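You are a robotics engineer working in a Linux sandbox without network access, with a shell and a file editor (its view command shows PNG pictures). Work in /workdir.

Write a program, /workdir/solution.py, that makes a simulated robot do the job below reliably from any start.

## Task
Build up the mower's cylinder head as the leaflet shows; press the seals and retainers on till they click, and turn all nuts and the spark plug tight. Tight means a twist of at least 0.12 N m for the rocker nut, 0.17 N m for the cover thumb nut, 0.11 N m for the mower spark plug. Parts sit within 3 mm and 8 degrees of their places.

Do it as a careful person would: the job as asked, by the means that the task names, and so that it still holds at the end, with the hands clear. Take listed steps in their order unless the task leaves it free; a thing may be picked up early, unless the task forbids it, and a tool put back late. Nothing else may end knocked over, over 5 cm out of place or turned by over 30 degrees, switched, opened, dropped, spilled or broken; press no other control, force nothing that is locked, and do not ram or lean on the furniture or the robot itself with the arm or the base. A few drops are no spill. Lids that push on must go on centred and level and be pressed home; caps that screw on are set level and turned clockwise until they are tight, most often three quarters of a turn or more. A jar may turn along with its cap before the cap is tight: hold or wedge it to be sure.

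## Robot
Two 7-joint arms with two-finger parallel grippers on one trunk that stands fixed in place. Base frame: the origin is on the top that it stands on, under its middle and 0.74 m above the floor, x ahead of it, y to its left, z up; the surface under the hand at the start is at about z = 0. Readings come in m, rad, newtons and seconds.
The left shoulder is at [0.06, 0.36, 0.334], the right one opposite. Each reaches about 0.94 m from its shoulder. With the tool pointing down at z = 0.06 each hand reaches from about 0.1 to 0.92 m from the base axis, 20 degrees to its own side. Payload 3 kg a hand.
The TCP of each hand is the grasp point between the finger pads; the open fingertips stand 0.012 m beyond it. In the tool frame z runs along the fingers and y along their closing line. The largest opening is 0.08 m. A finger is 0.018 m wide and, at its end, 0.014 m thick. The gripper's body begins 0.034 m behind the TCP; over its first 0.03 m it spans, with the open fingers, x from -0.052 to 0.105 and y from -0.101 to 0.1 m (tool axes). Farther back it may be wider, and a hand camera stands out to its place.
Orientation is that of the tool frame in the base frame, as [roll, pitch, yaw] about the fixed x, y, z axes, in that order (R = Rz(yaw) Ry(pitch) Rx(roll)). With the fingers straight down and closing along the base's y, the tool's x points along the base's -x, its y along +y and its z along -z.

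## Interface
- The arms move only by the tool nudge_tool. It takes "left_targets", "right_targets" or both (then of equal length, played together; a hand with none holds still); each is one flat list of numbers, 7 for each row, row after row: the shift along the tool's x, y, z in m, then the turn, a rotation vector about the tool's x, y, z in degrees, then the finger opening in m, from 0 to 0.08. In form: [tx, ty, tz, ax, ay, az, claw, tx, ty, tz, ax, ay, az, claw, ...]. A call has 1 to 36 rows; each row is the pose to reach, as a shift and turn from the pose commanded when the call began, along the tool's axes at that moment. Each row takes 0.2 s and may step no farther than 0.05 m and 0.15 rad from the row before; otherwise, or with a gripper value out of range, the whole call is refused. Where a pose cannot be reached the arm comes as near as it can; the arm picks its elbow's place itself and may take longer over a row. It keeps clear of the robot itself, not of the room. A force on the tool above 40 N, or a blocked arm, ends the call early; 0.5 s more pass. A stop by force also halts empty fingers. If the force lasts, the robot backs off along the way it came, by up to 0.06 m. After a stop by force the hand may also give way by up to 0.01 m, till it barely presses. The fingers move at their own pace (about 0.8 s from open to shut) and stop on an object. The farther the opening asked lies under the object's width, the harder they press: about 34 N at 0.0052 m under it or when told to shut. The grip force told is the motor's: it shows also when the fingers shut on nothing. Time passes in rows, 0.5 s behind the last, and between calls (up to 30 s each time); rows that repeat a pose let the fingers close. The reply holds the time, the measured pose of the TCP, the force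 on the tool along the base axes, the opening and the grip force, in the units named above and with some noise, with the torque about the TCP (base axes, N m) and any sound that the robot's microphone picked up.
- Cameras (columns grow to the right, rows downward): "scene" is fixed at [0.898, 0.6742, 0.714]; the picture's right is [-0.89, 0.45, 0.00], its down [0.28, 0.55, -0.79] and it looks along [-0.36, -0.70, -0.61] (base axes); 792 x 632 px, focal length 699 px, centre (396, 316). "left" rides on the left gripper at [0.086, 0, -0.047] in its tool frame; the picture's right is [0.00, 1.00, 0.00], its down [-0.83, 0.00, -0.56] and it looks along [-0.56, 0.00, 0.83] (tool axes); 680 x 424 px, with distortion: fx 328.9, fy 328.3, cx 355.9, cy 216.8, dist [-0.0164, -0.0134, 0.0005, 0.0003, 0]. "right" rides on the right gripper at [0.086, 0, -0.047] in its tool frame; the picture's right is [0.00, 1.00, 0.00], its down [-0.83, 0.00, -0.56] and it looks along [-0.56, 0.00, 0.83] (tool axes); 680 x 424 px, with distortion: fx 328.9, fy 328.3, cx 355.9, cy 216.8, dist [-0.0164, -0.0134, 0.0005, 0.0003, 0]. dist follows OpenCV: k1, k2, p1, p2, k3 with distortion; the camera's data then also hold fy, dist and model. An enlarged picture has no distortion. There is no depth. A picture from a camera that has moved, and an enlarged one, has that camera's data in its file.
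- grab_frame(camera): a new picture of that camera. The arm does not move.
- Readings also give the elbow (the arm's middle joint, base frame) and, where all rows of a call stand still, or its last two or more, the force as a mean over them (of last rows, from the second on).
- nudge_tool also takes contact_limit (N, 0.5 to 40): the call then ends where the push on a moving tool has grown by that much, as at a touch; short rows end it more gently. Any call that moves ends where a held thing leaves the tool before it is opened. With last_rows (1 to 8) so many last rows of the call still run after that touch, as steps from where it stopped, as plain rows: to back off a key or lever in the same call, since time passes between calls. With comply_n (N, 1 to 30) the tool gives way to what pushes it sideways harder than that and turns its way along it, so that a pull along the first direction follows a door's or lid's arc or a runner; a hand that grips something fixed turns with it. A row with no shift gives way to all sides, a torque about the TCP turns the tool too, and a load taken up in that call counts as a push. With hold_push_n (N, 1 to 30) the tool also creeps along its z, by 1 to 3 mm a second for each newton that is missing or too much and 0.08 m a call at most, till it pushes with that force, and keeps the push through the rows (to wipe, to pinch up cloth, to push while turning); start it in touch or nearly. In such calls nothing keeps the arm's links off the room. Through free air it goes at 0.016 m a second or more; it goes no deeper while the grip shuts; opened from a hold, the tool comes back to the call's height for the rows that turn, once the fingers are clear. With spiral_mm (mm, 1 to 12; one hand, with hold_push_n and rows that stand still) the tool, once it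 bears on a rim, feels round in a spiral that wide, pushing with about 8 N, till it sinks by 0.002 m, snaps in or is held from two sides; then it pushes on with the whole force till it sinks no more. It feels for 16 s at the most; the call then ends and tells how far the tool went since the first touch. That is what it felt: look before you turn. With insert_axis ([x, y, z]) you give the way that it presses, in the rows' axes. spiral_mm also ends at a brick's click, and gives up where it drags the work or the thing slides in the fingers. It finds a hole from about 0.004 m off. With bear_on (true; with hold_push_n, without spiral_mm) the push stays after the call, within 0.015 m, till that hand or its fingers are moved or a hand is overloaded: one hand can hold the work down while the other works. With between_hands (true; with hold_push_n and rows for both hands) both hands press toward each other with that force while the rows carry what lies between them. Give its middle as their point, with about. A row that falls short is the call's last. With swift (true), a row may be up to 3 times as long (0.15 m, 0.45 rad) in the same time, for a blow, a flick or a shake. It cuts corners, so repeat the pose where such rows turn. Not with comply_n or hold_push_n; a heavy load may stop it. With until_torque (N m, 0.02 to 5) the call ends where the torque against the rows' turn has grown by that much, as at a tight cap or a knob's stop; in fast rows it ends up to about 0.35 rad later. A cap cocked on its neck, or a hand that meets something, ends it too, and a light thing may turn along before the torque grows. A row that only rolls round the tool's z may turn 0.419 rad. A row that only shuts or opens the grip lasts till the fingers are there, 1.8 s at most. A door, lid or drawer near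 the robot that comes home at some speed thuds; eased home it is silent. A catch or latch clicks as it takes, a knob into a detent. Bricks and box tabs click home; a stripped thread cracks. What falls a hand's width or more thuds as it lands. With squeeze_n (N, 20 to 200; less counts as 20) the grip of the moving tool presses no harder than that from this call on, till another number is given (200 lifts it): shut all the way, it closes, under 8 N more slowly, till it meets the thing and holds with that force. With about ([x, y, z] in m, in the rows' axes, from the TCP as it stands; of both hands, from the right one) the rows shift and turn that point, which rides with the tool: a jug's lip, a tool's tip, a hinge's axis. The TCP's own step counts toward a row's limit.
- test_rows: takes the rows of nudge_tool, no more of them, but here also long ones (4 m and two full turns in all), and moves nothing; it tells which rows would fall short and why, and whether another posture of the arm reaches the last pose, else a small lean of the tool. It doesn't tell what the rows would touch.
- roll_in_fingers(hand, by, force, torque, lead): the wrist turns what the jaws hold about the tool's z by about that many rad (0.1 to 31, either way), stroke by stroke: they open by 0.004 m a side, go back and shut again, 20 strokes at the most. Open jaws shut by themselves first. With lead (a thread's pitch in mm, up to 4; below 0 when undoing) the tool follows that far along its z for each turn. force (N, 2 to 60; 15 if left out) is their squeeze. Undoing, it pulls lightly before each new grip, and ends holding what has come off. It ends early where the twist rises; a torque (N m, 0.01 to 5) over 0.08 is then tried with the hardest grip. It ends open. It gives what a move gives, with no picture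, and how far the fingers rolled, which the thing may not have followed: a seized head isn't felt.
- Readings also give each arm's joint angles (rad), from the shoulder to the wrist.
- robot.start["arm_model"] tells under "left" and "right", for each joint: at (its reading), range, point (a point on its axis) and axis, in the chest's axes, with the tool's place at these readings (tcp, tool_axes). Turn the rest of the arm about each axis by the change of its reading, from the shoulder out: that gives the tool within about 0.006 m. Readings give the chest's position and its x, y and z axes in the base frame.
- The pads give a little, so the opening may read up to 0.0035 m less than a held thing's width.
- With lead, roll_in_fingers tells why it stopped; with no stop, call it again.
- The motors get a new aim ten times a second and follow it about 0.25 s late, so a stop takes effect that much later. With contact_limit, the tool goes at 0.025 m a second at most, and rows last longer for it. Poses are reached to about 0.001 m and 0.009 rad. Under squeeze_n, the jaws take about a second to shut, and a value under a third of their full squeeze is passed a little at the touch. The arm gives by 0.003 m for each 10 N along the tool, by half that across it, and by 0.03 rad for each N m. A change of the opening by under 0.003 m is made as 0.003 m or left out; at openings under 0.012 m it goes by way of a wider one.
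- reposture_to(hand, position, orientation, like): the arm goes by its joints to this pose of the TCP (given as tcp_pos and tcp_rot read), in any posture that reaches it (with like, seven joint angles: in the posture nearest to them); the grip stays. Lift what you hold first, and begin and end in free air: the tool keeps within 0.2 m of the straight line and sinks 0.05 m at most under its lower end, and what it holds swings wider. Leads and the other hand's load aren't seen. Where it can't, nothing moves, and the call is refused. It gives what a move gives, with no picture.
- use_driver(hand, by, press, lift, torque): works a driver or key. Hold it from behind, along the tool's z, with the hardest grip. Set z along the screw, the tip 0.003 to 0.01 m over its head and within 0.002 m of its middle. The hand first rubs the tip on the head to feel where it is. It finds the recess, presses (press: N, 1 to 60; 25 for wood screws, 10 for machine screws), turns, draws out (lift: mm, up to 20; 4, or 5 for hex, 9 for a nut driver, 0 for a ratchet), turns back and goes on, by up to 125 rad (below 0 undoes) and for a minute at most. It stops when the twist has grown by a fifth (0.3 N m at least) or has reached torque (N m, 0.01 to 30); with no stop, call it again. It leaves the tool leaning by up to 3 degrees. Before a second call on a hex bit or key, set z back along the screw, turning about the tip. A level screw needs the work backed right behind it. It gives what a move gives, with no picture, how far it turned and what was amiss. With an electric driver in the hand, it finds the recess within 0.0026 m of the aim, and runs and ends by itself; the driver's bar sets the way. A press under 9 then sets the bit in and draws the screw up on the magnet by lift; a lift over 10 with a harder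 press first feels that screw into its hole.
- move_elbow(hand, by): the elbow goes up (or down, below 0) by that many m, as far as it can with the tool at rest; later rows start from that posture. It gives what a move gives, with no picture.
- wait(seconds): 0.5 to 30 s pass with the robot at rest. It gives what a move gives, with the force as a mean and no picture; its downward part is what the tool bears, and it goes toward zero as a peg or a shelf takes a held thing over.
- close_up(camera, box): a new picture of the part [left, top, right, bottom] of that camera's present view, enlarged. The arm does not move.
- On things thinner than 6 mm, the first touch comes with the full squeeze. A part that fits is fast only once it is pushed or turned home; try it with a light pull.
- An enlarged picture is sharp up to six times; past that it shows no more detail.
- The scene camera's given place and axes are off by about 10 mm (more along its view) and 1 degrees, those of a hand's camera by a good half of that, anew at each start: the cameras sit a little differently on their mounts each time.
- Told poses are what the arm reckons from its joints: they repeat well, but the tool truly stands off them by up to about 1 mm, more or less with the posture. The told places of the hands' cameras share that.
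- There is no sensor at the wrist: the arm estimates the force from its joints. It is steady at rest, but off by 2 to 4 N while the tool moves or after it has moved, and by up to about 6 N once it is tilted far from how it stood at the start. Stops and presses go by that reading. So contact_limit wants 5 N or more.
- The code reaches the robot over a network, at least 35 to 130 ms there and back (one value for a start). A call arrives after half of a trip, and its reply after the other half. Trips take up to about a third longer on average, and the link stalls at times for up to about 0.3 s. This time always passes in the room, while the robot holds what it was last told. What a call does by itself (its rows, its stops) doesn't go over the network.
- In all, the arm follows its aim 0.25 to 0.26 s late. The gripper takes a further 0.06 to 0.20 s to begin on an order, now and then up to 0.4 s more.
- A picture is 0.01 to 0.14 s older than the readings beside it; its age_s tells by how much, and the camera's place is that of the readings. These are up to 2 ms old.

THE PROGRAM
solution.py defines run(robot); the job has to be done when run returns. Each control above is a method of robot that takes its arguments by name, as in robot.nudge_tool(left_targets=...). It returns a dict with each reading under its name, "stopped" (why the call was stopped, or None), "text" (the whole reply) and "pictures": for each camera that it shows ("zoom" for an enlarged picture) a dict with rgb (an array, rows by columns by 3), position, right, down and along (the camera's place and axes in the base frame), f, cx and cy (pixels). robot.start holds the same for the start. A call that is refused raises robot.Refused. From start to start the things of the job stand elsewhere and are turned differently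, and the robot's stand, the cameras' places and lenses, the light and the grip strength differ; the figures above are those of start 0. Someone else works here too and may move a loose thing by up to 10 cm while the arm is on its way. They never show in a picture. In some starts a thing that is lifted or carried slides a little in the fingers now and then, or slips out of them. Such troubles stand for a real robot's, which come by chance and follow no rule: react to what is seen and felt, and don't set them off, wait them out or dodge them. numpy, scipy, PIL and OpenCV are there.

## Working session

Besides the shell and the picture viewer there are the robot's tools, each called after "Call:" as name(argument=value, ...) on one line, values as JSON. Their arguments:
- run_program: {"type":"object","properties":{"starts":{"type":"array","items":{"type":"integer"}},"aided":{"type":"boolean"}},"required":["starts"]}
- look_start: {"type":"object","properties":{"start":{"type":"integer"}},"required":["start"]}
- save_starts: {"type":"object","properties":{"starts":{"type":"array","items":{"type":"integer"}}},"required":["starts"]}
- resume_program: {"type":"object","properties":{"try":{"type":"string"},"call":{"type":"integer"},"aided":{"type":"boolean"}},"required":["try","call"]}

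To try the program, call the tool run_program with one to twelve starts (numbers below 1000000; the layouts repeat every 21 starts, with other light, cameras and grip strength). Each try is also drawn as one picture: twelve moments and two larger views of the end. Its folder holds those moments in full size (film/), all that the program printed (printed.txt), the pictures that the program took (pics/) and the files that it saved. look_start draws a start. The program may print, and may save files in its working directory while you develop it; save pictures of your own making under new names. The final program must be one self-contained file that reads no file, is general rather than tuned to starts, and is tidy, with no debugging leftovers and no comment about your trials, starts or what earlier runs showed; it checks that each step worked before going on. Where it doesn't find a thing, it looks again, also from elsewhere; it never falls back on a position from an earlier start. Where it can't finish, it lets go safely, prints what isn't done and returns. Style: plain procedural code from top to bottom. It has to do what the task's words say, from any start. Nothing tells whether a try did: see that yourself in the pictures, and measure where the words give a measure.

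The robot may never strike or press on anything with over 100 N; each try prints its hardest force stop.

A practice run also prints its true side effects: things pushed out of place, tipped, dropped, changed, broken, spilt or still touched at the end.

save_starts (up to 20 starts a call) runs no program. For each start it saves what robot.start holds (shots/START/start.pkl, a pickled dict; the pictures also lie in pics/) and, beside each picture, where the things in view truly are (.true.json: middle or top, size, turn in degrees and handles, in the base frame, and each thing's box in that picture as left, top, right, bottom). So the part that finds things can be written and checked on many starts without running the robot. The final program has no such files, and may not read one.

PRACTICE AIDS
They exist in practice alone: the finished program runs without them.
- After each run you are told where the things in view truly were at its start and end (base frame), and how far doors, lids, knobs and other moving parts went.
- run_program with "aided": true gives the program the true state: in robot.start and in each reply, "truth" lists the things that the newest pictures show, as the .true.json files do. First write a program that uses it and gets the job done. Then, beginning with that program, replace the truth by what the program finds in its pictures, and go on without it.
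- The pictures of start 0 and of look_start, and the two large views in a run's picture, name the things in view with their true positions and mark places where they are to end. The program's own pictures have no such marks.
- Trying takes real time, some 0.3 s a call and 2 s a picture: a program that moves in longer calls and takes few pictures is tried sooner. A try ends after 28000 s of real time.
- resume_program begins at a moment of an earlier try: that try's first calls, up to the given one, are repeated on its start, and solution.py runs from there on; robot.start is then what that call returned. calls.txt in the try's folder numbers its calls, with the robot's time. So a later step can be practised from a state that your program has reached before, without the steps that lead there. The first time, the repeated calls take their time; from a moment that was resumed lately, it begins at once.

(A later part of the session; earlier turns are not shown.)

```bash
cd /workdir; cat src/d_survey.py
```

```text
# ---------------------------------------------------------------- finding things

# How things look from above: colour, the height of their foot over the table, the turns to try.
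LOOKS = {
    'head': ('grey', DECK, range(-40, 41, 5)),
    'cover': ('neutral', 0, range(-90, 90, 10)),
    'gasket': ('warm', 16, range(-90, 90, 10)),
    'rack': ('warm', 0, range(-90, 90, 10)),
    'plate': ('warm', 0, range(-90, 90, 15)),
    'rocker': ('red', 0, range(-180, 180, 15)),
    'spring': ('blue', 0, [0]),
    'retainer': ('warm', 0, [0]),
    'thumb nut': ('neutral', 0, [0]),
    'rocker nut': ('neutral', 0, [0]),
    'seal': ('green', 0, [0]),
}
ROUND = ('spring', 'retainer', 'thumb nut', 'rocker nut', 'seal')
SOCKETS = [('pushrod', -49.5, 8), ('pushrod', -8.7, 8), ('plug', 44.3, 26)]  # along the rack, and foot height


def begin(robot):
    state.clear()
    state.update(robot.start, robot=robot, things=[], fitted=[], fixed=[], head={}, sockets=list(SOCKETS))
    state['lens'] = {hand: robot.start['pictures'][hand] for hand in HANDS}
    state['opening'] = {hand: min(80, width(hand)) for hand in HANDS}
    state['told mount'] = {hand: inv(tcp(hand)) @ camera_pose(state['lens'][hand]) for hand in HANDS}
    state['mount'] = dict(state['told mount'])


def aim(hand, target, distance, yaw, tilt):
    """The tool pose from which the camera looks at a point."""
    turned = tool(yaw=yaw, tilt=tilt)
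    return pose(*(target - apply(turned @ state['mount'][hand], [0, 0, distance]))) @ turned


def look_down(hand, x, y, height, tilt=28):
    """Brings the camera over a spot, or as near to it as the arm reaches."""
    turned = tool(tilt=tilt)
    goal = pose(*([x, y, height] - place_of(turned @ state['mount'][hand]))) @ turned
    while stretch(hand, goal) > 745:
        inward = shoulder(hand)[:2] - place_of(goal)[:2]
        goal = pose(*(10 * inward / norm(inward))) @ goal
    travel(hand, goal, 80, height=min(230, goal[2, 3]))


def table_height(hand):
    return state['head'][hand][2, 3] - DECK if hand in state['head'] else 0.0


def tints(shot):
    """Red against green, green against blue and brightness of each pixel, less those of the table."""
    red, green, blue = np.moveaxis(np.log(shot['smooth'] + 4), 2, 0)
    tint = np.dstack([red - green, green - blue, (red + green + blue) / 3])
    spots = np.mgrid[330:680:6, -480:480:6, 0:1].reshape(3, -1).T
    pixels = project(shot, spots).round().astype(int)
    pixels = pixels[(pixels >= 0).all(1) & (pixels < tint.shape[1::-1]).all(1)]
    samples = tint[pixels[:, 1], pixels[:, 0]]
    return tint - np.median(samples, 0).astype(np.float32)


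def coloured(shot, colour):
    """How surely each pixel is of a colour, from 0 to 1."""
    if colour in shot:
        return shot[colour]
    tint = shot['tint'] = shot['tint'] if 'tint' in shot else tints(shot)
    hue, spread, least, most = {'blue': (-127, 30, 0.4, 9), 'green': (160, 30, 0.25, 9), 'red': (0, 25, 0.3, 9),
                                'warm': (78, 30, 0.15, 9)}.get(colour, (-135, 35, 0.09, 0.4))
    strength = np.hypot(tint[..., 0], tint[..., 1])
    sure = np.abs(wrap(np.degrees(np.arctan2(tint[..., 1], tint[..., 0])) - hue)) < spread
    if colour == 'grey':
        sure &= tint[..., 2] > -0.2
    shot[colour] = (sure * (strength < most) * np.clip(2 * strength / least - 1.5, 0, 1)).astype(np.float32)
    return shot[colour]


def stencil(kind, turn, cell):
    """A filter that answers to a thing's upper face in its colour with another colour round it."""
    points = apply(pose(yaw=turn), at_height(SHAPES[kind][0]['points'], 0))[:, :2] / cell
    half = int(np.abs(points).max() + 9 / cell) + 2
    face = np.zeros((2 * half + 1,) * 2, np.uint8)
    cv2.fillConvexPoly(face, ((points[:, ::-1] + half) * 16).round().astype(np.int32), 1, shift=4)
    away = cv2.distanceTransform(1 - face, cv2.DIST_L2, 3) * cell
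    band = (away > 2.5) & (away < 8)
    return (face / face.sum() - band / band.sum()).astype(np.float32)


def candidates(shot, kind, reach):
    """Poses under the camera at which a picture has a patch like the thing, the best first."""
    colour, foot, turns = LOOKS[kind]
    foot += table_height(shot['hand'])
    face = SHAPES[kind][0]
    size = np.abs(face['points']).max()
    cell = 1.0 if size < 20 else 2.0 if size < 50 else 3.0
    steps = np.arange(-reach - size, reach + size, cell)
    xs, ys = place_of(eye_of(shot))[:2, None] + steps
    height = foot + (face['top'] if face['top'] - face['bottom'] < 20 else 0.7 * face['top'])
    spots = np.stack(np.meshgrid(xs, ys, [height], indexing='ij'), -1)[:, :, 0]
    patch = cv2.remap(coloured(shot, colour), project(shot, spots).astype(np.float32), None, cv2.INTER_LINEAR)
    answers = np.array([cv2.filter2D(patch, -1, stencil(kind, turn, cell)) for turn in turns])
    score, found = answers.max(0), []
    while score.max() > 0.3 and len(found) < 12:
        i, j = np.unravel_index(score.argmax(), score.shape)
        if np.hypot(steps[i], steps[j]) < reach:
            found.append(pose(xs[i], ys[j], foot, turns[answers[:, i, j].argmax()]))
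        cv2.circle(score, (int(j), int(i)), int(1.2 * size / cell), 0, -1)
    return found


def silhouette(shot, pieces, frame):
    mask = np.zeros(shot['rgb'].shape[:2], np.uint8)
    for piece in pieces:
        rims = np.vstack([at_height(piece['points'], piece[z]) for z in ('top', 'bottom')])
        pixels = np.clip(project(shot, apply(frame, rims)), -2000, 2000)
        cv2.fillConvexPoly(mask, cv2.convexHull((pixels * 16).astype(np.int32)), 1, shift=4)
    return mask


def centre_on_colour(shot, kind, frame, search):
    """Shifts a thing to where its colour fills its outline best and stays out of the band round it."""
    scale = pixel_scale(shot, frame)
    body = silhouette(shot, SHAPES[kind][:1], frame)
    away = cv2.distanceTransform(1 - silhouette(shot, solids(SHAPES[kind]), frame), cv2.DIST_L2, 3) / scale
    band = (away > 1) & (away < 7)
    if not body.any() or not band.any():
        return frame, 0.0
    u, v, wide, high = cv2.boundingRect(band.astype(np.uint8) | body)
    kernel = (body / body.sum() - band / band.sum()).astype(np.float32)[v:v + high, u:u + wide]
    span = int(search * scale)
    patch = np.pad(coloured(shot, LOOKS[kind][0]), span)[v:v + high + 2 * span, u:u + wide + 2 * span]
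    _, likeness, _, best = cv2.minMaxLoc(cv2.matchTemplate(patch, kernel, cv2.TM_CCORR))
    pixels = project(shot, apply(frame, [0, 0, SHAPES[kind][0]['top']]) + np.eye(3) * [1, 1, 0])
    shift = np.linalg.solve((pixels[:2] - pixels[2]).T, np.subtract(best, span))
    return pose(*shift) @ frame, likeness


def in_view(shot, frame, things, itself=None):
    """Whether a picture has a free view of a small thing at a pose."""
    points = apply(frame, at_height(box(-9, 9, -9, 9), 14))
    pixels, eye = project(shot, points), place_of(eye_of(shot))
    blockers = [(fingers(shot['opening']), shot['tool'])] + [(SHAPES[t['kind']], t['pose']) for t in things if t is not itself]
    return ((pixels > 12).all() and (pixels < np.array(shot['rgb'].shape[1::-1]) - 12).all()
            and not any(hidden(points, eye, shape, where).sum() > 1 for shape, where in blockers))


def fixtures(hand):
    """The head with what is fitted to it, and the other things that stay where they are."""
    head = state['head'][hand]
    return ([dict(kind='head', pose=head)] + state['fixed']
            + [dict(kind=kind, pose=head @ seat) for kind, seat in state['fitted']])


def obstacles(hand, *apart):
    return [thing for thing in fixtures(hand) + state['things'] if not any(thing is other for other in apart)]


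def distance(one, other):
    return norm(place_of(one['pose'])[:2] - place_of(other['pose'])[:2])


def room(frame, things):
    """How far the middle of a thing's foot is from other things."""
    return clearance(place_of(frame)[None] + [0, 0, 2], things)


def recognise(shot, kind, guess, others):
    """The thing that a picture from above shows near a guess, with a measure of how sure that is."""
    turns = range(-12, 13, 4) if len(LOOKS[kind][2]) > 1 else [0]
    frame, likeness = max((centre_on_colour(shot, kind, guess @ pose(yaw=turn), 18) for turn in turns),
                          key=lambda entry: entry[1])
    frame, match = fit([shot], kind, frame, (1.5, 1.5, 0, 0, 0, 3 * (len(turns) > 1)), others=others)
    if kind == 'rack':
        plug = pose(0, *SOCKETS[-1][1:])
        frame = max((frame, frame @ pose(yaw=180)), key=lambda rack: np.sum(
            shot['tint'][..., 2] * silhouette(shot, SHAPES['plug'], rack @ plug)))
    return dict(kind=kind, pose=frame, sure=likeness * match)


def belongings(thing):
    """What goes with a thing: the rack's load and the gasket's board."""
    if thing['kind'] == 'rack':
        return [dict(kind=socket[0], pose=thing['pose'] @ pose(0, *socket[1:]), socket=socket)
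                for socket in state['sockets']]
    if thing['kind'] == 'gasket':
        return [dict(kind='board', pose=raised(thing['pose'], -LOOKS['gasket'][1]))]
    return []


def scan(shots):
    """Renews the list of loose things wherever the pictures look down on the table."""
    fixed = fixtures(shots[0]['hand'])
    pool = []
    for thing in (thing for thing in state['things'] if thing['kind'] in LOOKS):
        views = [shot for shot in shots if in_view(shot, thing['pose'], fixed + state['things'], thing)]
        faces = [coloured(shot, LOOKS[thing['kind']][0])[silhouette(shot, SHAPES[thing['kind']][:1], thing['pose']) > 0]
                 for shot in views]
        if not views or max(face.mean() for face in faces) > 0.3:
            pool.append(dict(thing, sure=min(thing['sure'], 0.5)))
    things = []
    for kinds in (('cover', 'gasket', 'rack'), ('plate', 'rocker'), ROUND):
        known = fixed + things
        rivals = [thing for thing in pool if thing['kind'] in kinds]
        for shot in shots:
            for kind in (kind for kind in kinds if kind in state['wanted']):
                for guess in candidates(shot, kind, 0.62 * eye_of(shot)[2, 3]):
                    if guess[0, 3] < 720 and in_view(shot, guess, known) and room(guess, known) > 0:
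                        rivals.append(recognise(shot, kind, guess, known))
        for thing in sorted(rivals, key=lambda rival: -rival['sure']):
            if thing['sure'] > 0.33 and room(thing['pose'], fixed + things) > 5:
                things += [thing] + belongings(thing)
    state['things'] = things
    note('scan', ' '.join('%s(%.0f,%.0f)' % (t['kind'], *t['pose'][:2, 3]) for t in things))  #dev


def find_head():
    """Looks down from high up until the head is seen. Gives its pose and that picture."""
    for x, y in ((430, 0), (480, 150), (480, -100)):
        look_down('left', x, y, 500, 32)
        shot = picture('left')
        fits = [fit([shot], 'head', guess, (8, 8, 0, 0, 0, 4), 8) for guess in candidates(shot, 'head', 260)[:2]]
        head, match = max(fits, key=lambda entry: entry[1], default=(None, 0))
        note('head', match)  #dev
        if match > 0.5:
            return head, shot
    raise Trouble('the cylinder head is not to be seen')


def calibrate(hand, head):
    """Views the head from all round, to learn where it is for this arm and how the camera sits."""
    marks = apply(head, np.vstack([at_height(HEXAGON, 0) * 1.25, [(110, 0, -25)], at_height(box(-30, 0, -30, 30), 50)]))
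    shots = []
    for reach, yaw, tilt in ((260, 0, 34), (185, 0, 0), (190, 45, 10), (185, -50, 3), (230, -100, 20), (185, -150, 5)):
        travel(hand, aim(hand, place_of(head) + [10, 0, 0], reach, yaw * SIDE[hand], tilt), 80, height=200)
        act('wait', seconds=0.5)
        shots.append(picture(hand, marks))
    for search in (15, 3):
        head, match = fit(shots, 'head', head, (10, 10, 5, 0, 0, 3), search, mount_spread=(5, 5, 5, 0.7, 0.7, 0.7))
    note('calibrated', hand, head[:3, 3], yaw_of(head), match)  #dev
    if match < 0.6:
        raise Trouble('the head could not be measured with the %s camera' % hand)
    state['head'][hand] = head


def find_leaflet(shot):
    """The leaflet stands behind the head, leaning back."""
    foot = state['head']['left'] @ pose(-120, 0, -DECK)
    foot[1, 3] = 0
    frame = best_yaw(shot, 'leaflet', foot @ pose(pitch=63), range(-16, 17, 2), 90)
    frame = fit([shot], 'leaflet', frame, (40, 40, 0, 0, 0, 0), 90, pivot=foot)[0]
    frame, match = fit([shot], 'leaflet', frame, (5, 5, 0, 0, 2, 2), pivot=pose(*place_of(frame), yaw_of(frame)))
    note('leaflet', frame[:3, 3], yaw_of(frame), match)  #dev
    return dict(kind='leaflet', pose=frame)


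def overview(hand, shift=0):
    """Pictures of one arm's half of the table."""
    use(hand)
    shots = []
    for x, y in ((380, 290), (540, 230)):
        look_down(hand, x + abs(shift) / 2, state['head'][hand][1, 3] + (y + shift) * SIDE[hand], 440)
        shots.append(picture(hand))
    return shots


def survey():
    """Measures the head with both arms and lists the things on the table."""
    use('left')
    head, first = find_head()
    shots = []
    for hand in ('right', 'left'):
        use(hand)
        calibrate(hand, head)
        shots += overview(hand)
    state['fixed'].append(find_leaflet(first))
    scan(shots)
```

```bash
cd /workdir; cat src/e_fetch.py
```

```text
# ---------------------------------------------------------------- taking parts

# grip: height of the TCP over the part's foot. width: what the jaws read on it. The others are heights
# of the foot over the deck: where it can first touch, where the hand gets it, and where it belongs.
PARTS = {
    'seal': dict(grip=16, width=13.8, entry=44, rest=8, seat=6),
    'spring': dict(grip=30, width=24, entry=44, rest=0, seat=0),
    'retainer': dict(grip=16, width=23.5, entry=44, rest=28, seat=27),
    'plate': dict(grip=25, width=5.3, entry=61, rest=6.5, seat=0),
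    'pushrod': dict(grip=90, width=5.3, entry=3, rest=-50.5, seat=-50.5),
    'rocker': dict(grip=17, width=20.6, entry=61, rest=39, seat=39),
    'rocker nut': dict(grip=17.5, width=16.8, entry=61, rest=60, seat=54),
    'gasket': dict(grip=12.5, width=10.9, entry=20, rest=23, seat=0),
    'cover': dict(grip=93, width=25.2, entry=69, rest=4, seat=4),
    'thumb nut': dict(grip=34, width=21.3, entry=17, rest=14.5, seat=8),
    'plug': dict(grip=48, width=11.9, entry=-24.6, rest=-29.3, seat=-35.3),
}
TURNED = ('plate', 'rocker', 'gasket', 'cover')  # parts whose turn about the vertical matters
PLUG_TILT = 35  # the hand leans away from the cover while it holds the plug


def grips(kind, awkward):
    """Tool poses in a part's frame, each with a cost. Awkward ones only serve to move it aside."""
    height = PARTS[kind]['grip']
    if kind == 'gasket':
        return [(tool(54 * strip, along, height, 90 * s), abs(along) / 4 + 2 * (strip != s))
                for strip in BOTH for s in BOTH for along in ((0, 12, -12, 24, -24) if awkward else (0,))]
    yaws = (0, 180) if kind in ('plate', 'rocker') else range(-180, 180, 10)
    if kind == 'plate' and not awkward:
        return [(tool(4, 0, height, yaw), 0) for yaw in yaws]  # off the middle, to pass the posts
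    if kind == 'cover' and not awkward:
        return [(tool(z=height, yaw=yaw), abs(abs(yaw) - 90) / 10) for yaw in yaws]
    if not awkward:
        return [(tool(z=height, yaw=yaw, tilt=PLUG_TILT * (kind == 'plug')), 0) for yaw in yaws]
    return [(tool(z=height - 7 + rise, yaw=yaw, tilt=tilt) @ pose(aside, 0, -7), abs(tilt) / 8 + abs(aside) + rise)
            for yaw in yaws for tilt in (0, 15, -15, 30, -30, 45) for aside in (0, 4, -4) for rise in (0, 2, 4)]


def gripper_room(frame, opening, things):
    """How far the open gripper at a pose stays from things; nothing if it would be on the table."""
    points = apply(frame, np.vstack([skin(fingers(opening)), PALM]))
    return clearance(points, things) * (points[:, 2].min() > 1)


def plan_grip(hand, thing, awkward=False, apart=()):
    """The best way to take a thing: the tool's pose in its frame and the opening, or None."""
    kind, frame = thing['kind'], thing['pose']
    others = [other for other in obstacles(hand, thing, *apart)
              if (distance(other, thing) < 320 or other['kind'] == 'leaflet')
              and not (other['kind'] == 'board' and kind == 'gasket')]
    options = [(cost + abs(wrist_roll(hand, frame @ grip)) / 60, grip) for grip, cost in grips(kind, awkward)
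               if reachable(hand, frame @ grip)]
    best, least = None, np.inf
    for cost, grip in sorted(options, key=lambda option: option[0]):
        for margin, extra in ((13, 0), (7, 3)):
            if cost + extra < least:
                opening = PARTS[kind]['width'] + margin
                gap = gripper_room(frame @ grip, opening, others)
                if gap > (1.5 if awkward else 2.5) and cost + extra + max(0, 9 - gap) < least:
                    best, least = (grip, opening), cost + extra + max(0, 9 - gap)
    return best


def within_reach(hand, thing):
    return stretch(hand, tool(*place_of(thing['pose']) + [0, 0, PARTS[thing['kind']]['grip']])) < 775


def forget(thing):
    state['things'] = [other for other in state['things'] if other is not thing]


def look_at(hand, thing):
    """Looks at a thing from straight above. Gives it with its exact pose, or None if it is not there."""
    kind = thing['kind']
    use(hand)
    look_down(hand, *place_of(thing['pose'])[:2] + [35 * ('socket' in thing), 0], 330)
    scan([picture(hand)])
    near = [other for other in state['things'] if other['kind'] == kind and distance(other, thing) < 30]
    if not near:
        return None
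    thing = min(near, key=lambda other: distance(other, thing))
    shot = picture(hand, around(kind, thing['pose'], 12))
    spread = (2, 2, 0.3, *[1.5 * ('socket' in thing)] * 2, 3 * (kind in TURNED))
    fits = [fit([shot], kind, thing['pose'] @ pose(yaw=turn), spread, 6, others=obstacles(hand, thing))
            for turn in ((0, 180) if kind in ('plate', 'rocker') else (0,))]
    frame, match = max(fits, key=lambda entry: entry[1])
    seen('above', shot, kind, frame, match, obstacles(hand, thing), thing['pose'], [f[1] for f in fits])  #dev
    if match < 0.4:
        forget(thing)
        return None
    thing.update(pose=frame, shot=shot, spread=spread)
    return thing


def carrying_height(kind):
    """A height of the TCP at which a part clears the head and all that is on it."""
    covered = any(fitted == 'cover' for fitted, _ in state['fitted'])
    return DECK + (101 if covered else 69) + PARTS[kind]['grip'] + 18


def check_grip(hand, kind):
    if abs(width(hand) - PARTS[kind]['width']) > 2.6:
        raise Trouble('the %s is not in the hand' % kind)


def take(hand, thing, grip, opening):
    """Takes a thing that was just looked at and lifts it. Gives its pose in the tool frame."""
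    kind, frame, others = thing['kind'], thing['pose'], obstacles(hand, thing)
    travel(hand, raised(frame @ grip, 50), opening, carrying_height('thumb nut'))
    shot = picture(hand, around(kind, frame, 10))
    if in_view(shot, frame, others) or 'socket' in thing:
        there, match = fit([shot], kind, frame, thing['spread'], 4, others=others)
        seen('before', shot, kind, there, match, others, frame)  #dev
        if match < 0.35 or norm(place_of(there) - place_of(frame)) > 4:
            raise Trouble('the %s is no longer where it was' % kind)
        frame = fit([thing['shot'], shot], kind, frame, np.add(thing['spread'], [0, 0, 1, 0, 0, 0]), 2, others=others)[0]
        note('both', place_of(frame) - place_of(thing['pose']), place_of(frame))  #dev
    goal = frame @ grip
    move(hand, raised(goal, 28))
    if feel(hand, goal, 8) and feel(hand, goal, 8):
        raise Trouble('something is in the way of the %s' % kind)
    settle(hand, goal)
    jaws(hand, 0)
    note('shut', kind, width(hand), state[hand + '_grasp_force'], place_of(inv(goal) @ tcp(hand)))  #dev
    check_grip(hand, kind)
    held = inv(tcp(hand)) @ frame
    held[1, 3] = inv(grip)[1, 3]
    if kind not in TURNED:
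        held = held @ pose(yaw=yaw_of(grip))
    forget(thing)
    if 'socket' in thing:
        state['sockets'].remove(thing['socket'])
    state['fixed'] += [other for other in state['things'] if other['kind'] == 'board' and kind == 'gasket']
    move(hand, raised(tcp(hand), 45), step=15)
    return look_in_hand(hand, kind, held)


def look_in_hand(hand, kind, held):
    """Measures how a part lies in the fingers."""
    check_grip(hand, kind)
    shot = picture(hand, around(kind, tcp(hand) @ held, 8))
    pivot = shot['tool'] @ pose(z=6)
    frame, match = fit([shot], kind, shot['tool'] @ held, (0.5, 0.5, 1, 0.5, 1.5, 1.5 * (kind in TURNED)), 3, pivot)
    seen('in hand', shot, kind, frame, match, (), shot['tool'] @ held, turn_of(inv(shot['tool'] @ held) @ frame))  #dev
    if match < 0.3:
        raise Trouble('the %s does not lie in the hand as it should' % kind)
    return inv(shot['tool']) @ frame


def free_place(hand, kind, held, next_hand, blocked):
    """A pose on the table near the hand where it can stand a part, with room to take it again."""
    things, body, here = obstacles(hand), skin(SHAPES[kind]), dict(pose=tcp(hand) @ held)
    spots = np.mgrid[380:606:25, -475:476:25].reshape(2, -1).T + [0, state['head'][hand][1, 3]]
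    for x, y in sorted(spots, key=lambda spot: norm(spot - place_of(here['pose'])[:2])):
        for turn in (0, 45, -45, 90, -90):
            frame = pose(x, y, table_height(hand), yaw_of(here['pose']) + turn)
            thing = dict(kind=kind, pose=frame)
            if (blocked and distance(thing, blocked) < distance(here, blocked) + 45
                    or not within_reach(next_hand, thing) or clearance(apply(frame, body), things) < 25):
                break
            if (reachable(hand, frame @ inv(held)) and gripper_room(raised(frame @ inv(held), 2), 40, things) > 12
                    and plan_grip(next_hand, thing)):
                return frame
    raise Trouble('there is no free place for the %s' % kind)


def put_down(hand, kind, held, next_hand, blocked=None):
    """Stands a part on the table, away from the thing that it blocked, and lets go of it."""
    frame = free_place(hand, kind, held, next_hand, blocked)
    note('put down', kind, place_of(frame))  #dev
    travel(hand, raised(frame, 12) @ inv(held), height=carrying_height(kind))
    feel(hand, raised(frame, -2) @ inv(held))
    jaws(hand, PARTS[kind]['width'] + 13)
    move(hand, raised(tcp(hand), 60))
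    state['things'].append(dict(kind=kind, pose=frame, sure=0.5))


def movers(thing, hand):
    """The parts that it helps to move if a hand can't take a thing well, the best first."""
    near = [other for other in state['things'] if other is not thing and other['kind'] in PARTS and distance(other, thing) < 260]
    near.sort(key=lambda other: distance(other, thing))
    yield from (other for other in near if plan_grip(hand, thing, apart=[other]))
    yield thing
    yield from (other for other in near if plan_grip(hand, thing, True, [other]))


def make_room(thing, next_hand):
    """Moves a part to where a hand can take it well, or else a part that is in its way."""
    for mover in (mover for mover in movers(thing, next_hand) if mover['kind'] not in ('gasket', 'pushrod', 'plug')):
        for hand in sorted(HANDS, key=lambda hand: -SIDE[hand] * mover['pose'][1, 3]):
            if plan_grip(hand, mover, True):
                note('make room', mover['kind'], hand)  #dev
                goal = (next_hand, None) if mover is thing else (hand, thing)
                mover = look_at(hand, mover)
                plan = mover and plan_grip(hand, mover, True)
                if plan:
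                    put_down(hand, mover['kind'], take(hand, mover, *plan), *goal)
                return
    raise Trouble('there is no way to get hold of the %s' % thing['kind'])


def fetch(hand, kind):
    """Finds a part of a kind and takes it. Gives its pose in the tool frame."""
    shifts = [0, -130, 130]
    for _ in range(8):
        known = [thing for thing in state['things'] if thing['kind'] == kind]
        if not known and not shifts:
            break
        if not known:
            shift = shifts.pop(0)
            scan(overview(other_hand(hand), shift) + overview(hand, shift))
            continue
        known.sort(key=lambda thing: (plan_grip(hand, thing) is None, -SIDE[hand] * thing['pose'][1, 3]))
        thing = look_at(hand, known[0]) if within_reach(hand, known[0]) else known[0]
        if thing is not None:
            plan = within_reach(hand, thing) and 'shot' in thing and plan_grip(hand, thing)
            if plan:
                note('plan', kind, yaw_of(thing['pose'] @ plan[0]), plan[1])  #dev
                return take(hand, thing, *plan)
            make_room(thing, hand)
    raise Trouble('no %s is to be found' % kind)
```

```bash
cd /workdir; cat src/f_fit.py
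```

```text
# ---------------------------------------------------------------- fitting parts

# In the leaflet's order: the part, the hand, its place on the head, and the tool's yaw there.
STEPS = (
    [(kind, 'left', -30, 26 * s, 0) for kind in ('seal', 'spring', 'retainer') for s in BOTH]
    + [('plate', 'left', 12, 0, 0)]
    + [(kind, 'left', u, 26 * s, 0) for kind, u in (('pushrod', 24), ('rocker', 0), ('rocker nut', 0)) for s in BOTH]
    + [('gasket', 'right', 0, 0, 90), ('cover', 'right', 0, 0, 90), ('thumb nut', 'right', 0, -80, 90),
       ('thumb nut', 'left', 0, 80, -90), ('plug', 'left', 94, 0, 0)])

PRESSED = {'seal': 9, 'retainer': 12}  # the opening at which the fingertips bear on them

# Height of the TCP over the deck, turn of one stroke, opening between strokes, twist wanted in N m.
THREADS = {
    'rocker nut': dict(height=72.5, sweep=288, opening=26, twist=0.12),
    'thumb nut': dict(height=46, sweep=70, opening=29, twist=0.17),
    'plug': dict(height=18, sweep=84, opening=20, twist=0.11),
}
PITCH = 1.0


def foot_height(hand, held):
    return (inv(state['head'][hand]) @ tcp(hand) @ held)[2, 3]


def lower(hand, kind, held):
    """Lowers a part from over its place until it rests, feeling for the hole where it catches."""
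    rest = PARTS[kind]['rest']
    for attempt in range(6):
        met = feel(hand, raised(tcp(hand), rest - 2 - foot_height(hand, held)))
        note('lowered', kind, foot_height(hand, held), met, state[hand + '_ft_force'])  #dev
        check_grip(hand, kind)
        if foot_height(hand, held) < rest + 2.2:
            return
        if attempt % 2:
            down = tcp(hand)[2, :3] * -1
            before = tcp(hand)  #dev
            play_rows(hand, [[0] * 7] * 3, hold_push_n=8, spiral_mm=3, insert_axis=down.tolist())
            note('spiral', foot_height(hand, held), place_of(tcp(hand)) - place_of(before))  #dev
            if foot_height(hand, held) < rest + 2.2:
                return
    raise Trouble('the %s does not go down onto its place' % kind)


def press(hand, kind, seat):
    """Pushes a seal or a retainer down its stem with the fingertips until it clicks."""
    top = max(piece['top'] for piece in SHAPES[kind])
    over = seat @ tool(z=top + TIP + 8)
    for _ in range(3):
        move(hand, over)
        jaws(hand, PRESSED[kind])
        settle(hand, over)
        feel(hand, raised(over, -12))
        note('touch', kind, (inv(seat) @ tcp(hand))[2, 3] - top - TIP)  #dev
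        for _ in range(14):
            reply = play_rows(hand, [[0, 0, 1.6, 0, 0, 0, PRESSED[kind]]] * 2)
            clicked = 'snap' in str(reply.get('heard'))
            if clicked or reply['stopped'] or state[hand + '_ft_force'][2] > 34:
                break
        note('pressed', clicked, (inv(seat) @ tcp(hand))[2, 3] - top - TIP, state[hand + '_ft_force'])  #dev
        move(hand, raised(over, 12), step=10)
        if clicked:
            return
    raise Trouble('the %s did not click' % kind)


def start_thread(hand, kind, held, axis):
    """Turns a nut or the plug in the hand until a light pull shows that its thread has taken."""
    for attempt in range(3):
        start = tcp(hand)
        sweep = 96 if kind == 'rocker nut' else 35
        play(hand, [axis @ pose(yaw=-turn) @ inv(axis) @ start for turn in np.linspace(0, sweep, sweep // 8 + 2)[1:]])
        turned = tcp(hand)
        fast = feel(hand, raised(turned, 8), 7)
        note('pull', fast, place_of(tcp(hand)) - place_of(turned), state[hand + '_ft_force'])  #dev
        if fast:
            return
        settle(hand, raised(start, 5))
        lower(hand, kind, held)
    raise Trouble('the thread of the %s does not take' % kind)


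def stroke_start(hand, kind, axis):
    """Where a stroke begins. The long ones on the rocker nuts use the wrist's whole range."""
    thread = THREADS[kind]
    middle = axis @ tool(z=thread['height'], tilt=PLUG_TILT * (kind == 'plug'))
    yaw = thread['sweep'] / 2 - wrist_roll(hand, middle) * (kind == 'rocker nut')
    return axis @ pose(yaw=yaw) @ inv(axis) @ middle


def stroke(hand, kind, axis, measure=False):
    """Grips, turns clockwise, lets go and turns back. Can give the twist that the grip held at the end."""
    thread = THREADS[kind]
    tilt = PLUG_TILT * (kind == 'plug')
    settle(hand, stroke_start(hand, kind, axis), 0.7)
    sweep = thread['sweep']
    turns = np.linspace(0, sweep, int(np.ceil(sweep / (8.4 if tilt else 24))) + 1)
    down = np.array([np.sin(np.radians(tilt)) * -1, 0, np.cos(np.radians(tilt))])
    there = [[0, 0, 0, *(down * turn), 0] for turn in turns]
    back = [[0, 0, 0, *(down * turn), thread['opening']] for turn in turns[::-1]]
    if not measure:
        play_rows(hand, there + back)
        return 0.0
    play_rows(hand, there + there[-1:] * 3)
    wound, gripped = state[hand + '_moment'][2], width(hand)
    play_rows(hand, [[0, 0, 0, 0, 0, 0, thread['opening']]] * 3)
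    twist = wound - state[hand + '_moment'][2]
    note('twist', twist, wound, gripped, state['robot'].truth(kind))  #dev
    play_rows(hand, [[0, 0, 0, *(down * (turn - sweep)), thread['opening']] for turn in turns[-2::-1]])
    return twist


def screw(hand, kind, axis):
    """Runs a nut or the plug down its thread."""
    thread, part = THREADS[kind], PARTS[kind]
    jaws(hand, thread['opening'])
    start = stroke_start(hand, kind, axis)
    play(hand, line(tcp(hand), start, spin=wrist_roll(hand, start) - wrist_roll(hand, tcp(hand))))
    needed = (part['rest'] - part['seat']) / PITCH * 360 / thread['sweep']
    tight = 0
    for count in range(int(1.5 * needed) + 4):
        tight = tight + 1 if stroke(hand, kind, axis, count > 0.7 * needed) > 0.8 * thread['twist'] else 0
        if tight == 3:
            break
    note('screwed', kind, count, tight)  #dev


def confirm(hand, kind, seat):
    """Backs off and looks whether a part sits in its place."""
    settle(hand, raised(tcp(hand), 55), 2)
    shot = picture(hand, around(kind, seat, 12))
    frame, match = fit([shot], kind, seat, (0.7, 0.7, 3, 2, 2, 3 * (kind in TURNED)), 4, others=fixtures(hand))
    error = inv(seat) @ frame
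    seen('seated', shot, kind, frame, match, fixtures(hand), seat, turn_of(error))  #dev
    return match > 0.35 and norm(place_of(error)) < 2.5 and norm(turn_of(error)) < 6


def fit_part(kind, hand, u, v, yaw):
    part = PARTS[kind]
    held = fetch(hand, kind)
    axis = state['head'][hand] @ pose(u, v, 0, yaw)
    turns = [0] if kind in ('plate', 'rocker') else [0, 180] if kind in TURNED else [yaw]
    seat = min((state['head'][hand] @ pose(u, v, part['seat'], turn) for turn in turns),
               key=lambda seat: abs(wrap(yaw_of(seat @ inv(held)) - yaw_of(axis))))
    hover = raised(seat, part['entry'] + 3 - part['seat'])
    travel(hand, raised(hover, 10) @ inv(held), height=carrying_height(kind))
    held = look_in_hand(hand, kind, held)
    settle(hand, hover @ inv(held))
    note('hover', place_of(inv(hover) @ tcp(hand) @ held), place_of(held))  #dev
    if kind != 'gasket':
        lower(hand, kind, held)
    if kind in THREADS:
        start_thread(hand, kind, held, axis)
        screw(hand, kind, axis)
    else:
        jaws(hand, part['width'] + (13 if kind in ('gasket', 'cover') else 8.5))
    if kind in PRESSED:
        press(hand, kind, seat)
    good = confirm(hand, kind, seat)
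    note('DONE' if good else 'DOUBT', kind, state['robot'].truth(kind))  #dev
    state['fitted'].append((kind, inv(state['head'][hand]) @ seat))


def let_go(hand):
    jaws(hand, min(80, width(hand) + 12))
    move(hand, raised(tcp(hand), max(0, 230 - tcp(hand)[2, 3])))


def run(robot):
    begin(robot)
    state['wanted'] = {'rack'} | {step[0] for step in STEPS}
    survey()
    for index, step in enumerate(STEPS):
        state['wanted'] = {'rack'} | {later[0] for later in STEPS[index:]}
        note('STEP', *step)  #dev
        for _ in range(3):
            try:
                fit_part(*step)
                break
            except Trouble as trouble:
                note('TROUBLE', trouble, state['robot'].truth(step[0], True))  #dev
                picture(step[1])  #dev
                act('grab_frame', camera='scene')  #dev
                note('  truth', state['robot'].truth(step[0], True))  #dev
                for hand in HANDS:
                    let_go(hand)
                state['troubles'] = state.get('troubles', 0) + 1  #dev
                if state['troubles'] > 7: return  #dev
        else:
            print('Not done:', step[0])
    for hand in HANDS:
        park(hand)
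```

```bash
cd /workdir; cat harness.py; cat brief.py; cat calls.py; cat exprun.py; ls runs; nproc; free -g
```

```text
"""Development only: wraps the robot so that replies are logged, and replays such logs."""
import pickle, time, cv2, numpy as np, importlib.util, sys, os, traceback
def load(path='/workdir/prog.py'):
    spec=importlib.util.spec_from_file_location('prog',path); m=importlib.util.module_from_spec(spec); spec.loader.exec_module(m); return m
def pack(r):
    r=dict(r)
    if r.get('pictures'):
        r['pictures']={k:dict(p,rgb=cv2.imencode('.png',np.ascontiguousarray(p['rgb']))[1]) for k,p in r['pictures'].items()}
    return r
def unpack(r):
    r=dict(r)
    if r.get('pictures'): r['pictures']={k:dict(p,rgb=cv2.imdecode(p['rgb'],1)) for k,p in r['pictures'].items()}
    return r
class Logged:
    def __init__(s,robot):
        s._r=robot; s.start=robot.start; s.Refused=robot.Refused; s._f=open('replies.pkl','wb'); s.n=0; s.clock=0; s.last=robot.start
        pickle.dump(('start',{},pack(robot.start)),s._f)
    def __getattr__(s,name):
        def f(**kw):
            try: r=getattr(s._r,name)(**kw)
            except s.Refused as e:
                pickle.dump((name,kw,{'refused':str(e)}),s._f); s._f.flush(); raise
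            s.n+=1; s.clock=r.get('clock',s.clock); s.last=r
            pickle.dump((name,kw,pack(r)),s._f); s._f.flush(); return r
        return f
def records(d):
    f=open(os.path.join(d,'replies.pkl'),'rb')
    while True:
        try: yield pickle.load(f)
        except EOFError: return
class End(BaseException): pass
class Replay:
    class Refused(Exception): pass
    def __init__(s,d):
        s._it=records(d); s.start=unpack(next(s._it)[2]); s.n=0; s.clock=0; s.last=s.start
    def __getattr__(s,name):
        def f(**kw):
            try: n,k,r=next(s._it)
            except StopIteration: raise End('log ends')
            if n!=name: raise End(f'diverged at call {s.n+1}: log has {n}, program asks {name}')
            if 'refused' in r: raise s.Refused(r['refused'])
            s.n+=1; s.clock=r.get('clock',s.clock); s.last=unpack(r); return s.last
        return f
def overlay(P,shot,kind,frame,others=(),text='',k=1):
    im=cv2.resize(np.ascontiguousarray(shot['rgb'][:,:,::-1]),None,fx=k,fy=k,interpolation=cv2.INTER_CUBIC) if k!=1 else np.ascontiguousarray(shot['rgb'][:,:,::-1])
    pts,al,w=P.outline(shot,kind,frame,others)
    if len(pts):
        px,n=P.drawn(shot,frame,pts,al); off,tr=P.nearest_edges(shot,px,n,2.5)
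        for a,o,t in zip(px,off,tr): cv2.circle(im,tuple(int(round(q)) for q in (a+.5)*k-.5),2,(0,255,0) if t>0 and abs(o)<2 else (0,0,255),-1)
    cv2.putText(im,text,(4,22),0,0.75,(0,255,255),2)
    return im
def mont(ims,cols,path,sc=1):
    ims=[cv2.resize(i,None,fx=sc,fy=sc,interpolation=cv2.INTER_AREA) for i in ims]
    h=max(i.shape[0] for i in ims); w=max(i.shape[1] for i in ims)
    M=np.zeros((-(-len(ims)//cols)*h,cols*w,3),np.uint8)
    for k,i in enumerate(ims): M[k//cols*h:k//cols*h+i.shape[0],k%cols*w:k%cols*w+i.shape[1]]=i
    cv2.imwrite(path,M)
NAMES={'seal':'stem seal','spring':'valve spring','retainer':'spring retainer','plate':'guide plate','rocker':'rocker arm','rocker nut':'rocker nut','pushrod':'pushrod','gasket':'cork gasket','cover':'rocker cover','thumb nut':'cover thumb nut','plug':'spark plug'}
def _truth(s,kind,every=False):
    return [([round(c*1000) for c in t['centre']],t['yaw'],t['tilt'],[round(c*1000) for c in t['foot_top_z']]) for t in s.last.get('truth') or [] if NAMES[kind] in t['name'] and (every or t['centre'][2]>.06)]
Logged.truth=_truth; Replay.truth=_truth
def fmt(x):
    if isinstance(x,np.ndarray): return '['+' '.join(f'{v:.1f}' for v in x.ravel())+']'
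    if isinstance(x,(float,np.floating)): return f'{x:.2f}'
    if isinstance(x,list) and x and isinstance(x[0],(float,np.floating)): return '['+' '.join(f'{v:.2f}' for v in x)+']'
    return str(x)
def attach(P,robot,log='log.txt',fits='fits.pkl'):
    f=open(log,'w'); g=open(fits,'wb'); t0=time.time()
    def note(*a): f.write(f'{robot.n:4d} {robot.clock:6.0f} {time.time()-t0:5.0f} '+' '.join(fmt(x) for x in a)+'\n'); f.flush()
    def seen(tag,shot,kind,frame,match,others,guess,extra=''):
        note(tag,kind,match,frame[:3,3]-guess[:3,3],extra)
        pickle.dump(dict(tag=tag,kind=kind,frame=frame,match=match,guess=guess,others=[dict(kind=o['kind'],pose=o['pose']) for o in others],mount=dict(P.state['mount']),head=dict(P.state['head']),shot={k:v for k,v in shot.items() if k in('hand','opening','tool','call','f','fy','cx','cy','dist')}),g); g.flush()
    P.note=note; P.seen=seen
def fits(P,d):
    """the logged fits of a run, with their pictures"""
    F=[]; g=open(os.path.join(d,'fits.pkl'),'rb')
    while True:
        try: F.append(pickle.load(g))
        except EOFError: break
    want={f['shot']['call'] for f in F}; pics={}; n=0
    for name,kw,r in records(d):
        if name=='start' or 'refused' in r: continue
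        n+=1
        if n in want: pics[n]=list(r['pictures'].values())[0]['rgb']
    for f in F: f['png']=pics[f['shot']['call']]; f['dir']=d
    return F
def shot_of(P,f):
    s=dict(f['shot']); s['rgb']=cv2.imdecode(f['png'],1); s['smooth']=cv2.GaussianBlur(s['rgb'].astype(np.float32),(0,0),1.); P.state['mount']=dict(f['mount']); P.state['head']=f['head']; return s
import sys,re
def brief(d,lo=0,hi=1e9,full=False):
    out=''
    for l in open(d+'/log.txt'):
        n,c,w,t=l.rstrip().split(None,3); n=int(n); a=t.split()
        if not lo<=n<=hi: continue
        if a[0]=='STEP': out+=f'\n{n} {c}s {" ".join(a[1:-4])}:'; continue
        f=re.findall(r'-?\d+\.\d+',t)
        if a[0] in('scan','plan','both','hover','touch'): 
            if full: out+=f' |{t}'
            continue
        if a[0] in('above','before'): out+=f' {a[0][0]}{f[0][1:] if f[0]!="1.00" else 1}'+(f'({",".join(f[1:4])})' if max(abs(float(x)) for x in f[1:4])>1.5 else '')
        elif a[0] in('in','seated'): out+=f' {"h" if a[0]=="in" else "S"}{f[0][1:]}'+(f'({",".join(f[1:4])})' if max(abs(float(x)) for x in f[1:4])>.9 else '')+(f'<{",".join(f[4:7])}>' if len(f)>6 and max(abs(float(x)) for x in f[4:7])>1.9 else '')
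        elif a[0]=='shut': out+=f' w{float(f[0]):.1f}'
        elif a[0]=='lowered': out+=f' v{float(f[0]):.1f}'
        elif a[0]=='spiral': out+=f' @{float(f[0]):.1f}({f[1]},{f[2]})'
        elif a[0]=='pressed': out+=f' P{a[1][0]}{f[0]}/{float(f[3]):.0f}N'
        elif a[0]=='twist': out+=f' t{f[0].replace("0.",".")}'
        elif a[0]=='pull': out+=f' pull{a[1][0]}{f[2]}'
        elif a[0]=='!':
            if 'it sank and bears' not in t and t.strip()!='! nudge_tool snap None': out+=f' [!{n} {t[13:110]}]'
        elif a[0]=='DONE': out+=' ok'
        else: out+=f' [{n} {t[:230]}]'
    print('==',d,out)
if __name__=='__main__':
    ds=[a for a in sys.argv[1:] if '_' in a]; r=[int(a) for a in sys.argv[1:] if a.isdigit()]
    for d in ds: brief(d if d.startswith('runs') else 'runs/'+d,*r,full='-f' in sys.argv)
import harness,sys,numpy as np
d,lo,hi=sys.argv[1],int(sys.argv[2]),int(sys.argv[3]); n=0
for nm,kw,r in harness.records('runs/'+d):
    if nm=='start': continue
    if 'refused' in r: print('refused',r); continue
    n+=1
    if lo<=n<=hi and 'clock' not in r: print(n,nm)
    elif lo<=n<=hi:
        h='right' if 'right_targets' in kw or 'right' in (kw.get('hand'),kw.get('camera')) else 'left'
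        rows=np.reshape(kw.get(h+'_targets',[]),(-1,7))
        ex={k:v for k,v in r.items() if not k.startswith(('left','right','chest','truth','text','pict','clock','stops so','mean f')) and v}
        print(n,r.get("clock"),nm[:5],h[0],len(rows),(rows[-1]*[1e3,1e3,1e3,1,1,1,1e3]).round().astype(int).tolist() if len(rows) else '',{k:v for k,v in kw.items() if 'targets' not in k and k not in('box','camera','insert_axis')} or '','->',(np.array(r[h+'_tcp_pos'])*1000).round(1).tolist(),np.degrees(r[h+'_tcp_rot']).round().astype(int).tolist(),'F',r[h+'_ft_force'],'w',round(r[h+'_gripper_width']*1000,1),r[h+'_joint angles'] if '-q' in sys.argv else '',str(ex)[:200] if ex else '')
    if n>hi: break
import sys; sys.path.insert(0,'/workdir')
import harness, shutil
def run(robot):
    shutil.copy('/workdir/prog.py','prog.py'); shutil.copy('/workdir/EXP.py','exp.py'); P=harness.load('prog.py'); robot=harness.Logged(robot); harness.attach(P,robot); harness.load('exp.py').go(P,robot)
002_start0
003_start0
004_start0
005_start0
006_start0
007_start0
008_start0
009_start0
010_start0
011_start0
012_start0
013_start0
014_start0
015_start0
015_start1
015_start2
015_start3
015_start4
015_start5
016_start0
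017_start0
018_start0
019_start2
019_start5
019_start7
019_start9
020_start1
020_start2
020_start5
020_start9
021_start1
021_start22
021_start43
021_start64
022_start1
022_start43
2
               total        used        free      shared  buff/cache   available
Mem:               3           0           3           0           0           3
Swap:              0           0           0
```

```bash
cd /workdir; cat mock.py; cat showfit.py; cat exp1.py; ls shots; ls runs/020_start1 | head -30
```

```text
"""dry run without vision: kinematic mock, truth layouts"""
import harness,pickle,json,glob,sys,numpy as np,time,traceback
from numpy.linalg import inv,norm
from scipy.spatial.transform import Rotation as Rot
def layout(P,s):
    T={}
    for f in glob.glob(f'shots/{s}/pics/*.true.json'):
        for t in json.load(open(f))['things']: T[(t['name'],*t['centre'][:2])]=t
    return list(T.values())
class Mock:
    class Refused(Exception): pass
    def __init__(s,P,start): s.P=P; s.start=start; s.n=0; s.clock=0; s.T={h:P.pose(*np.multiply(start[h+'_tcp_pos'],1000),*np.degrees(start[h+'_tcp_rot'])[::-1]) for h in P.HANDS}; s.w={h:80 for h in P.HANDS}; s.kind=None; s.low=[]
    def truth(s,*a): return ''
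    def reply(s,**k):
        r=dict(stopped=None,heard='snap' if s.kind in('seal','retainer') else None); r.update(k)
        for h in s.T: r.update({h+'_tcp_pos':s.T[h][:3,3]/1000,h+'_tcp_rot':Rot.from_matrix(s.T[h][:3,:3]).as_euler('xyz'),h+'_gripper_width':s.w[h]/1000,h+'_ft_force':[0,0,0],h+'_moment':[0,0,.2*(s.asked==0)],h+'_grasp_force':0})
        return r
    asked=1
    def wait(s,seconds): s.clock+=seconds; return s.reply()
    def nudge_tool(s,**k):
        P=s.P; s.n+=1; stop=None
        for h in P.HANDS:
            if h+'_targets' not in k: continue
            R=np.reshape(k[h+'_targets'],(-1,7)); assert len(R)<=36,len(R); T0=s.T[h]; last=np.eye(4); s.clock+=.6+.2*len(R)
            for r in R:
                M=P.small([*r[:3]*1000,*r[3:6]]); d=inv(last)@M; a=P.turn_of(d); last=M
                assert norm(d[:3,3])<=50 and norm(a)<=(24.006 if norm(a[:2])<1e-6 else 8.59),(d[:3,3],a); assert 0<=r[6]<=.08
                s.T[h]=T0@M; s.asked=r[6]; s.w[h]=r[6]*1000 or P.PARTS[s.kind]['width']
                if abs(P.wrist_roll(h,s.T[h]))>166: s.low.append(('roll',s.kind,round(P.wrist_roll(h,s.T[h]))))
                if P.stretch(h,s.T[h])>790: s.low.append(('stretch',s.kind,round(P.stretch(h,s.T[h]))))
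                if h in P.state['head'] and s.T[h][2,3]<300:
                    O=[o for o in P.obstacles(h) if not(o['kind']==s.kind and norm(o['pose'][:2,3]-s.T[h][:2,3])<70) and o['kind']!='board']
                    g=P.clearance(P.apply(s.T[h],np.vstack([P.skin(P.fingers(s.w[h]),8),P.PALM[::3]])),O) if s.check else 9
                    if g<.5: s.low.append(('hit',s.kind,tuple((s.T[h][:3,3]/10).round()*10)))
            if k.get('contact_limit')==7: stop='touch'
        return s.reply(stopped=stop)
def go(s,verbose=False,check=False):
    P=harness.load(); S=P.state; start=pickle.load(open(f'shots/{s}/start.pkl','rb')); m=Mock(P,start); m.check=check; ev=[]
    P.note=lambda *a: (print(m.n,round(m.clock),*[harness.fmt(x) for x in a]) if verbose else None, ev.append(a) if a[0] in('make room','put down','TROUBLE') else 0, setattr(m,'kind',a[1]) if a[0] in('make room','plan') else 0); P.seen=lambda *a:0
    K={v:k for k,v in harness.NAMES.items()}; L=layout(P,s)
    def survey():
        g=[t for t in L if t['name']=='cork gasket'][0]; hy=HEADY[s]
        for h in P.HANDS: S['head'][h]=P.pose(415,hy,85)
        S['fixed'].append(dict(kind='leaflet',pose=P.pose(290,-50,0,0,63)))
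        for t in L:
            k=K.get(t['name']); c=np.array(t['centre'])*1000
            if k in P.LOOKS:
                f=P.pose(c[0],c[1],P.LOOKS[k][1],t['yaw']-(0 if k=='rocker' else 90)); th=dict(kind=k,pose=f,sure=.9); S['things']+=[th]+P.belongings(th)
        R=sorted([np.array(t['centre'])*1000 for t in L if t['name']=='pushrod'],key=lambda c:c[1]); d=(R[1]-R[0])/norm(R[1]-R[0]); c=R[0]+49.5*d
        th=dict(kind='rack',pose=P.pose(c[0],c[1],0,np.degrees(np.arctan2(-d[0],d[1]))),sure=.9); S['things']+=[th]+P.belongings(th)
        S['things'].append(dict(kind='thumb nut',pose=P.pose(600,hy-110,0),sure=.9))
    P.survey=survey; P.scan=lambda s:0; P.picture=lambda h,p=None:dict(tool=P.tcp(h),hand=h); P.fit=lambda shots,kind,g,*a,**k:(g,.9); P.in_view=lambda *a:True
    m.grab_frame=lambda camera:m.reply()
    t=time.process_time(); P.run(m); print(s,'calls',m.n,'clock',round(m.clock),'cpu',round(time.process_time()-t),[[harness.fmt(x) for x in e] for e in ev],sorted(set(m.low))[:12])
HEADY={}
for s in range(20):
    L=layout(None,s); HEADY[s]=140 if s==15 else 40 if s in (1,2,3,5,7) else -60
if __name__=='__main__':
    for s in sys.argv[2:]:
        try: go(int(s),'v' in sys.argv[1],'c' in sys.argv[1])
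        except Exception: traceback.print_exc()
import harness,sys,numpy as np,cv2
P=harness.load(); P.state.update(mount={},head={})
def show(F,path='pics/a.png',cols=4,sc=.7):
    ims=[harness.overlay(P,harness.shot_of(P,f),f['kind'],f['frame'],f['others'],f"{f['dir'][-3:]} {f['shot']['call']} {f['tag']} {f['kind']} {f['match']:.2f}") for f in F]; harness.mont(ims,cols,path,sc)
if __name__=='__main__':
    F=[]
    for a in sys.argv[1:]:
        d,sel=a.split(':'); sel=sel.split(',')
        F+=[f for f in harness.fits(P,'runs/'+d) if f['kind'].replace(' ','') in sel or str(f['shot']['call']) in sel]
    show(F[:20])
import numpy as np
from numpy.linalg import inv
def go(P,robot):
    S=P.state; note=P.note
    P.begin(robot); S['wanted']={'rack'}|{s[0] for s in P.STEPS}; P.survey()
    class Tot:
        def __init__(s,kind,axis): s.kind=kind; s.axis=axis; s.last=None; s.t=0
        def __call__(s):
            T=[t for t in robot.truth(s.kind) if np.hypot(*(np.array(t[0][:2])-s.axis[:2,3]))<6]
            if not T: return None
            y=T[0][1]
            if s.last is not None: s.t+=(s.last-y+60)%360-60
            s.last=y; return round(s.t)
    def pull(hand,n=10):
        P.jaws(hand,0); P.play_rows(hand,[[0]*7]*3); z=P.tcp(hand)[2,3]; f=S[hand+'_ft_force'][2]; o=[]
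        for i in range(n):
            P.play_rows(hand,[[0,0,-2,0,0,0,0]]); o.append((round(P.tcp(hand)[2,3]-z,1),round(S[hand+'_ft_force'][2]-f,1)))
            if o[-1][0]>5 or o[-1][1]<-33: break
        P.act('wait',seconds=2); o.append(('w',round(P.tcp(hand)[2,3]-z,1),round(S[hand+'_ft_force'][2]-f,1)))
        note('PULL',' '.join(str(tuple(float(v) if v!='w' else v for v in x)) for x in o)); P.jaws(hand,29)
    def start_thread(hand,kind,held,axis):
        tot=S['tot']=Tot(kind,axis)
        if tot() is None: P.act('grab_frame',camera='scene'); tot()
        start=P.tcp(hand); sweep = 96 if kind == 'rocker nut' else 35
        P.play(hand, [axis @ P.pose(yaw=-turn) @ inv(axis) @ start for turn in np.linspace(0, sweep, sweep // 8 + 2)[1:]])
        note('grip force',S[hand+'_grasp_force'],tot())
    def st(hand,axis,h,sweep,rate,yaw0=None,sign=1,**kw):
        g=axis@P.tool(z=h,yaw=sign*sweep/2)
        P.settle(hand,g,0.7); turns=sign*np.linspace(0,sweep,int(np.ceil(sweep/rate))+1)
        r=P.play_rows(hand,[[0,0,0,0,0,t,0] for t in turns],**kw); m=S[hand+'_moment'][2]
        P.jaws(hand,29); m-=S[hand+'_moment'][2]
        return f"{S['tot']()}/{m:.2f}"+('!' if r['stopped'] else '')
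    def screw(hand,kind,axis):
        tot=S['tot']; thread=P.THREADS[kind]
        P.jaws(hand,thread['opening']); start=P.stroke_start(hand,kind,axis)
        P.play(hand,P.line(P.tcp(hand),start,spin=P.wrist_roll(hand,start)-P.wrist_roll(hand,P.tcp(hand))))
        o=[]
        for c in range({'rocker nut':12,'thumb nut':42,'plug':32}[kind]):
            tw=P.stroke(hand,kind,axis,False); o.append(tot())
        note('RUN',kind,str(o[-14:]))
        if kind=='rocker nut':
            note('held',[st(hand,axis,72.5,48,24) for i in range(8)])
            note('held deep',[st(hand,axis,68,48,24) for i in range(8)])
            P.settle(hand,axis@P.tool(z=69)); pull(hand)
        if kind=='thumb nut':
            def undo():
                while tot()>2165: st(hand,axis,46,30,15,sign=-1)
                return tot()
            P.settle(hand,axis@P.tool(z=46))
            for h,sw,rate in ((46,70,24),(46,70,6),(42,26,24),(38,26,24),(38,26,3)):
                u=undo(); P.settle(hand,axis@P.tool(z=46)); P.settle(hand,axis@P.tool(z=h))
                note('VAR',h,sw,rate,u,' '.join(st(hand,axis,h,sw,rate) for i in range(9 if sw<30 else 6)))
                P.settle(hand,axis@P.tool(z=h)); P.settle(hand,axis@P.tool(z=46))
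            P.settle(hand,axis@P.tool(z=39)); pull(hand,16); P.settle(hand,axis@P.tool(z=45)); pull(hand,16)
            P.settle(hand,axis@P.tool(z=46)); u=undo(); P.settle(hand,axis@P.tool(z=46,yaw=30))
            r=P.act('roll_in_fingers',hand=hand,by=1.0,force=15,torque=.25,lead=1.0); note('roll',u,tot(),str({k:v for k,v in r.items() if not k.startswith(('left','right','chest','truth','text','pict'))}))
    P.start_thread=start_thread; P.screw=screw
    for step in (('gasket','right',0,0,90),('cover','right',0,0,90),('thumb nut','right',0,-80,90)):
        note('STEP',*step)
        for i in range(3):
            try: P.fit_part(*step); break
            except P.Trouble as t:
                note('TROUBLE',t)
                for h in P.HANDS: P.let_go(h)
0
1
10
11
12
13
14
15
16
17
18
19
2
3
4
5
6
7
8
9
__pycache__
calls.txt
film
film.png
fits.pkl
log.txt
pics
printed.txt
prog.py
replies.pkl
solution.py
```

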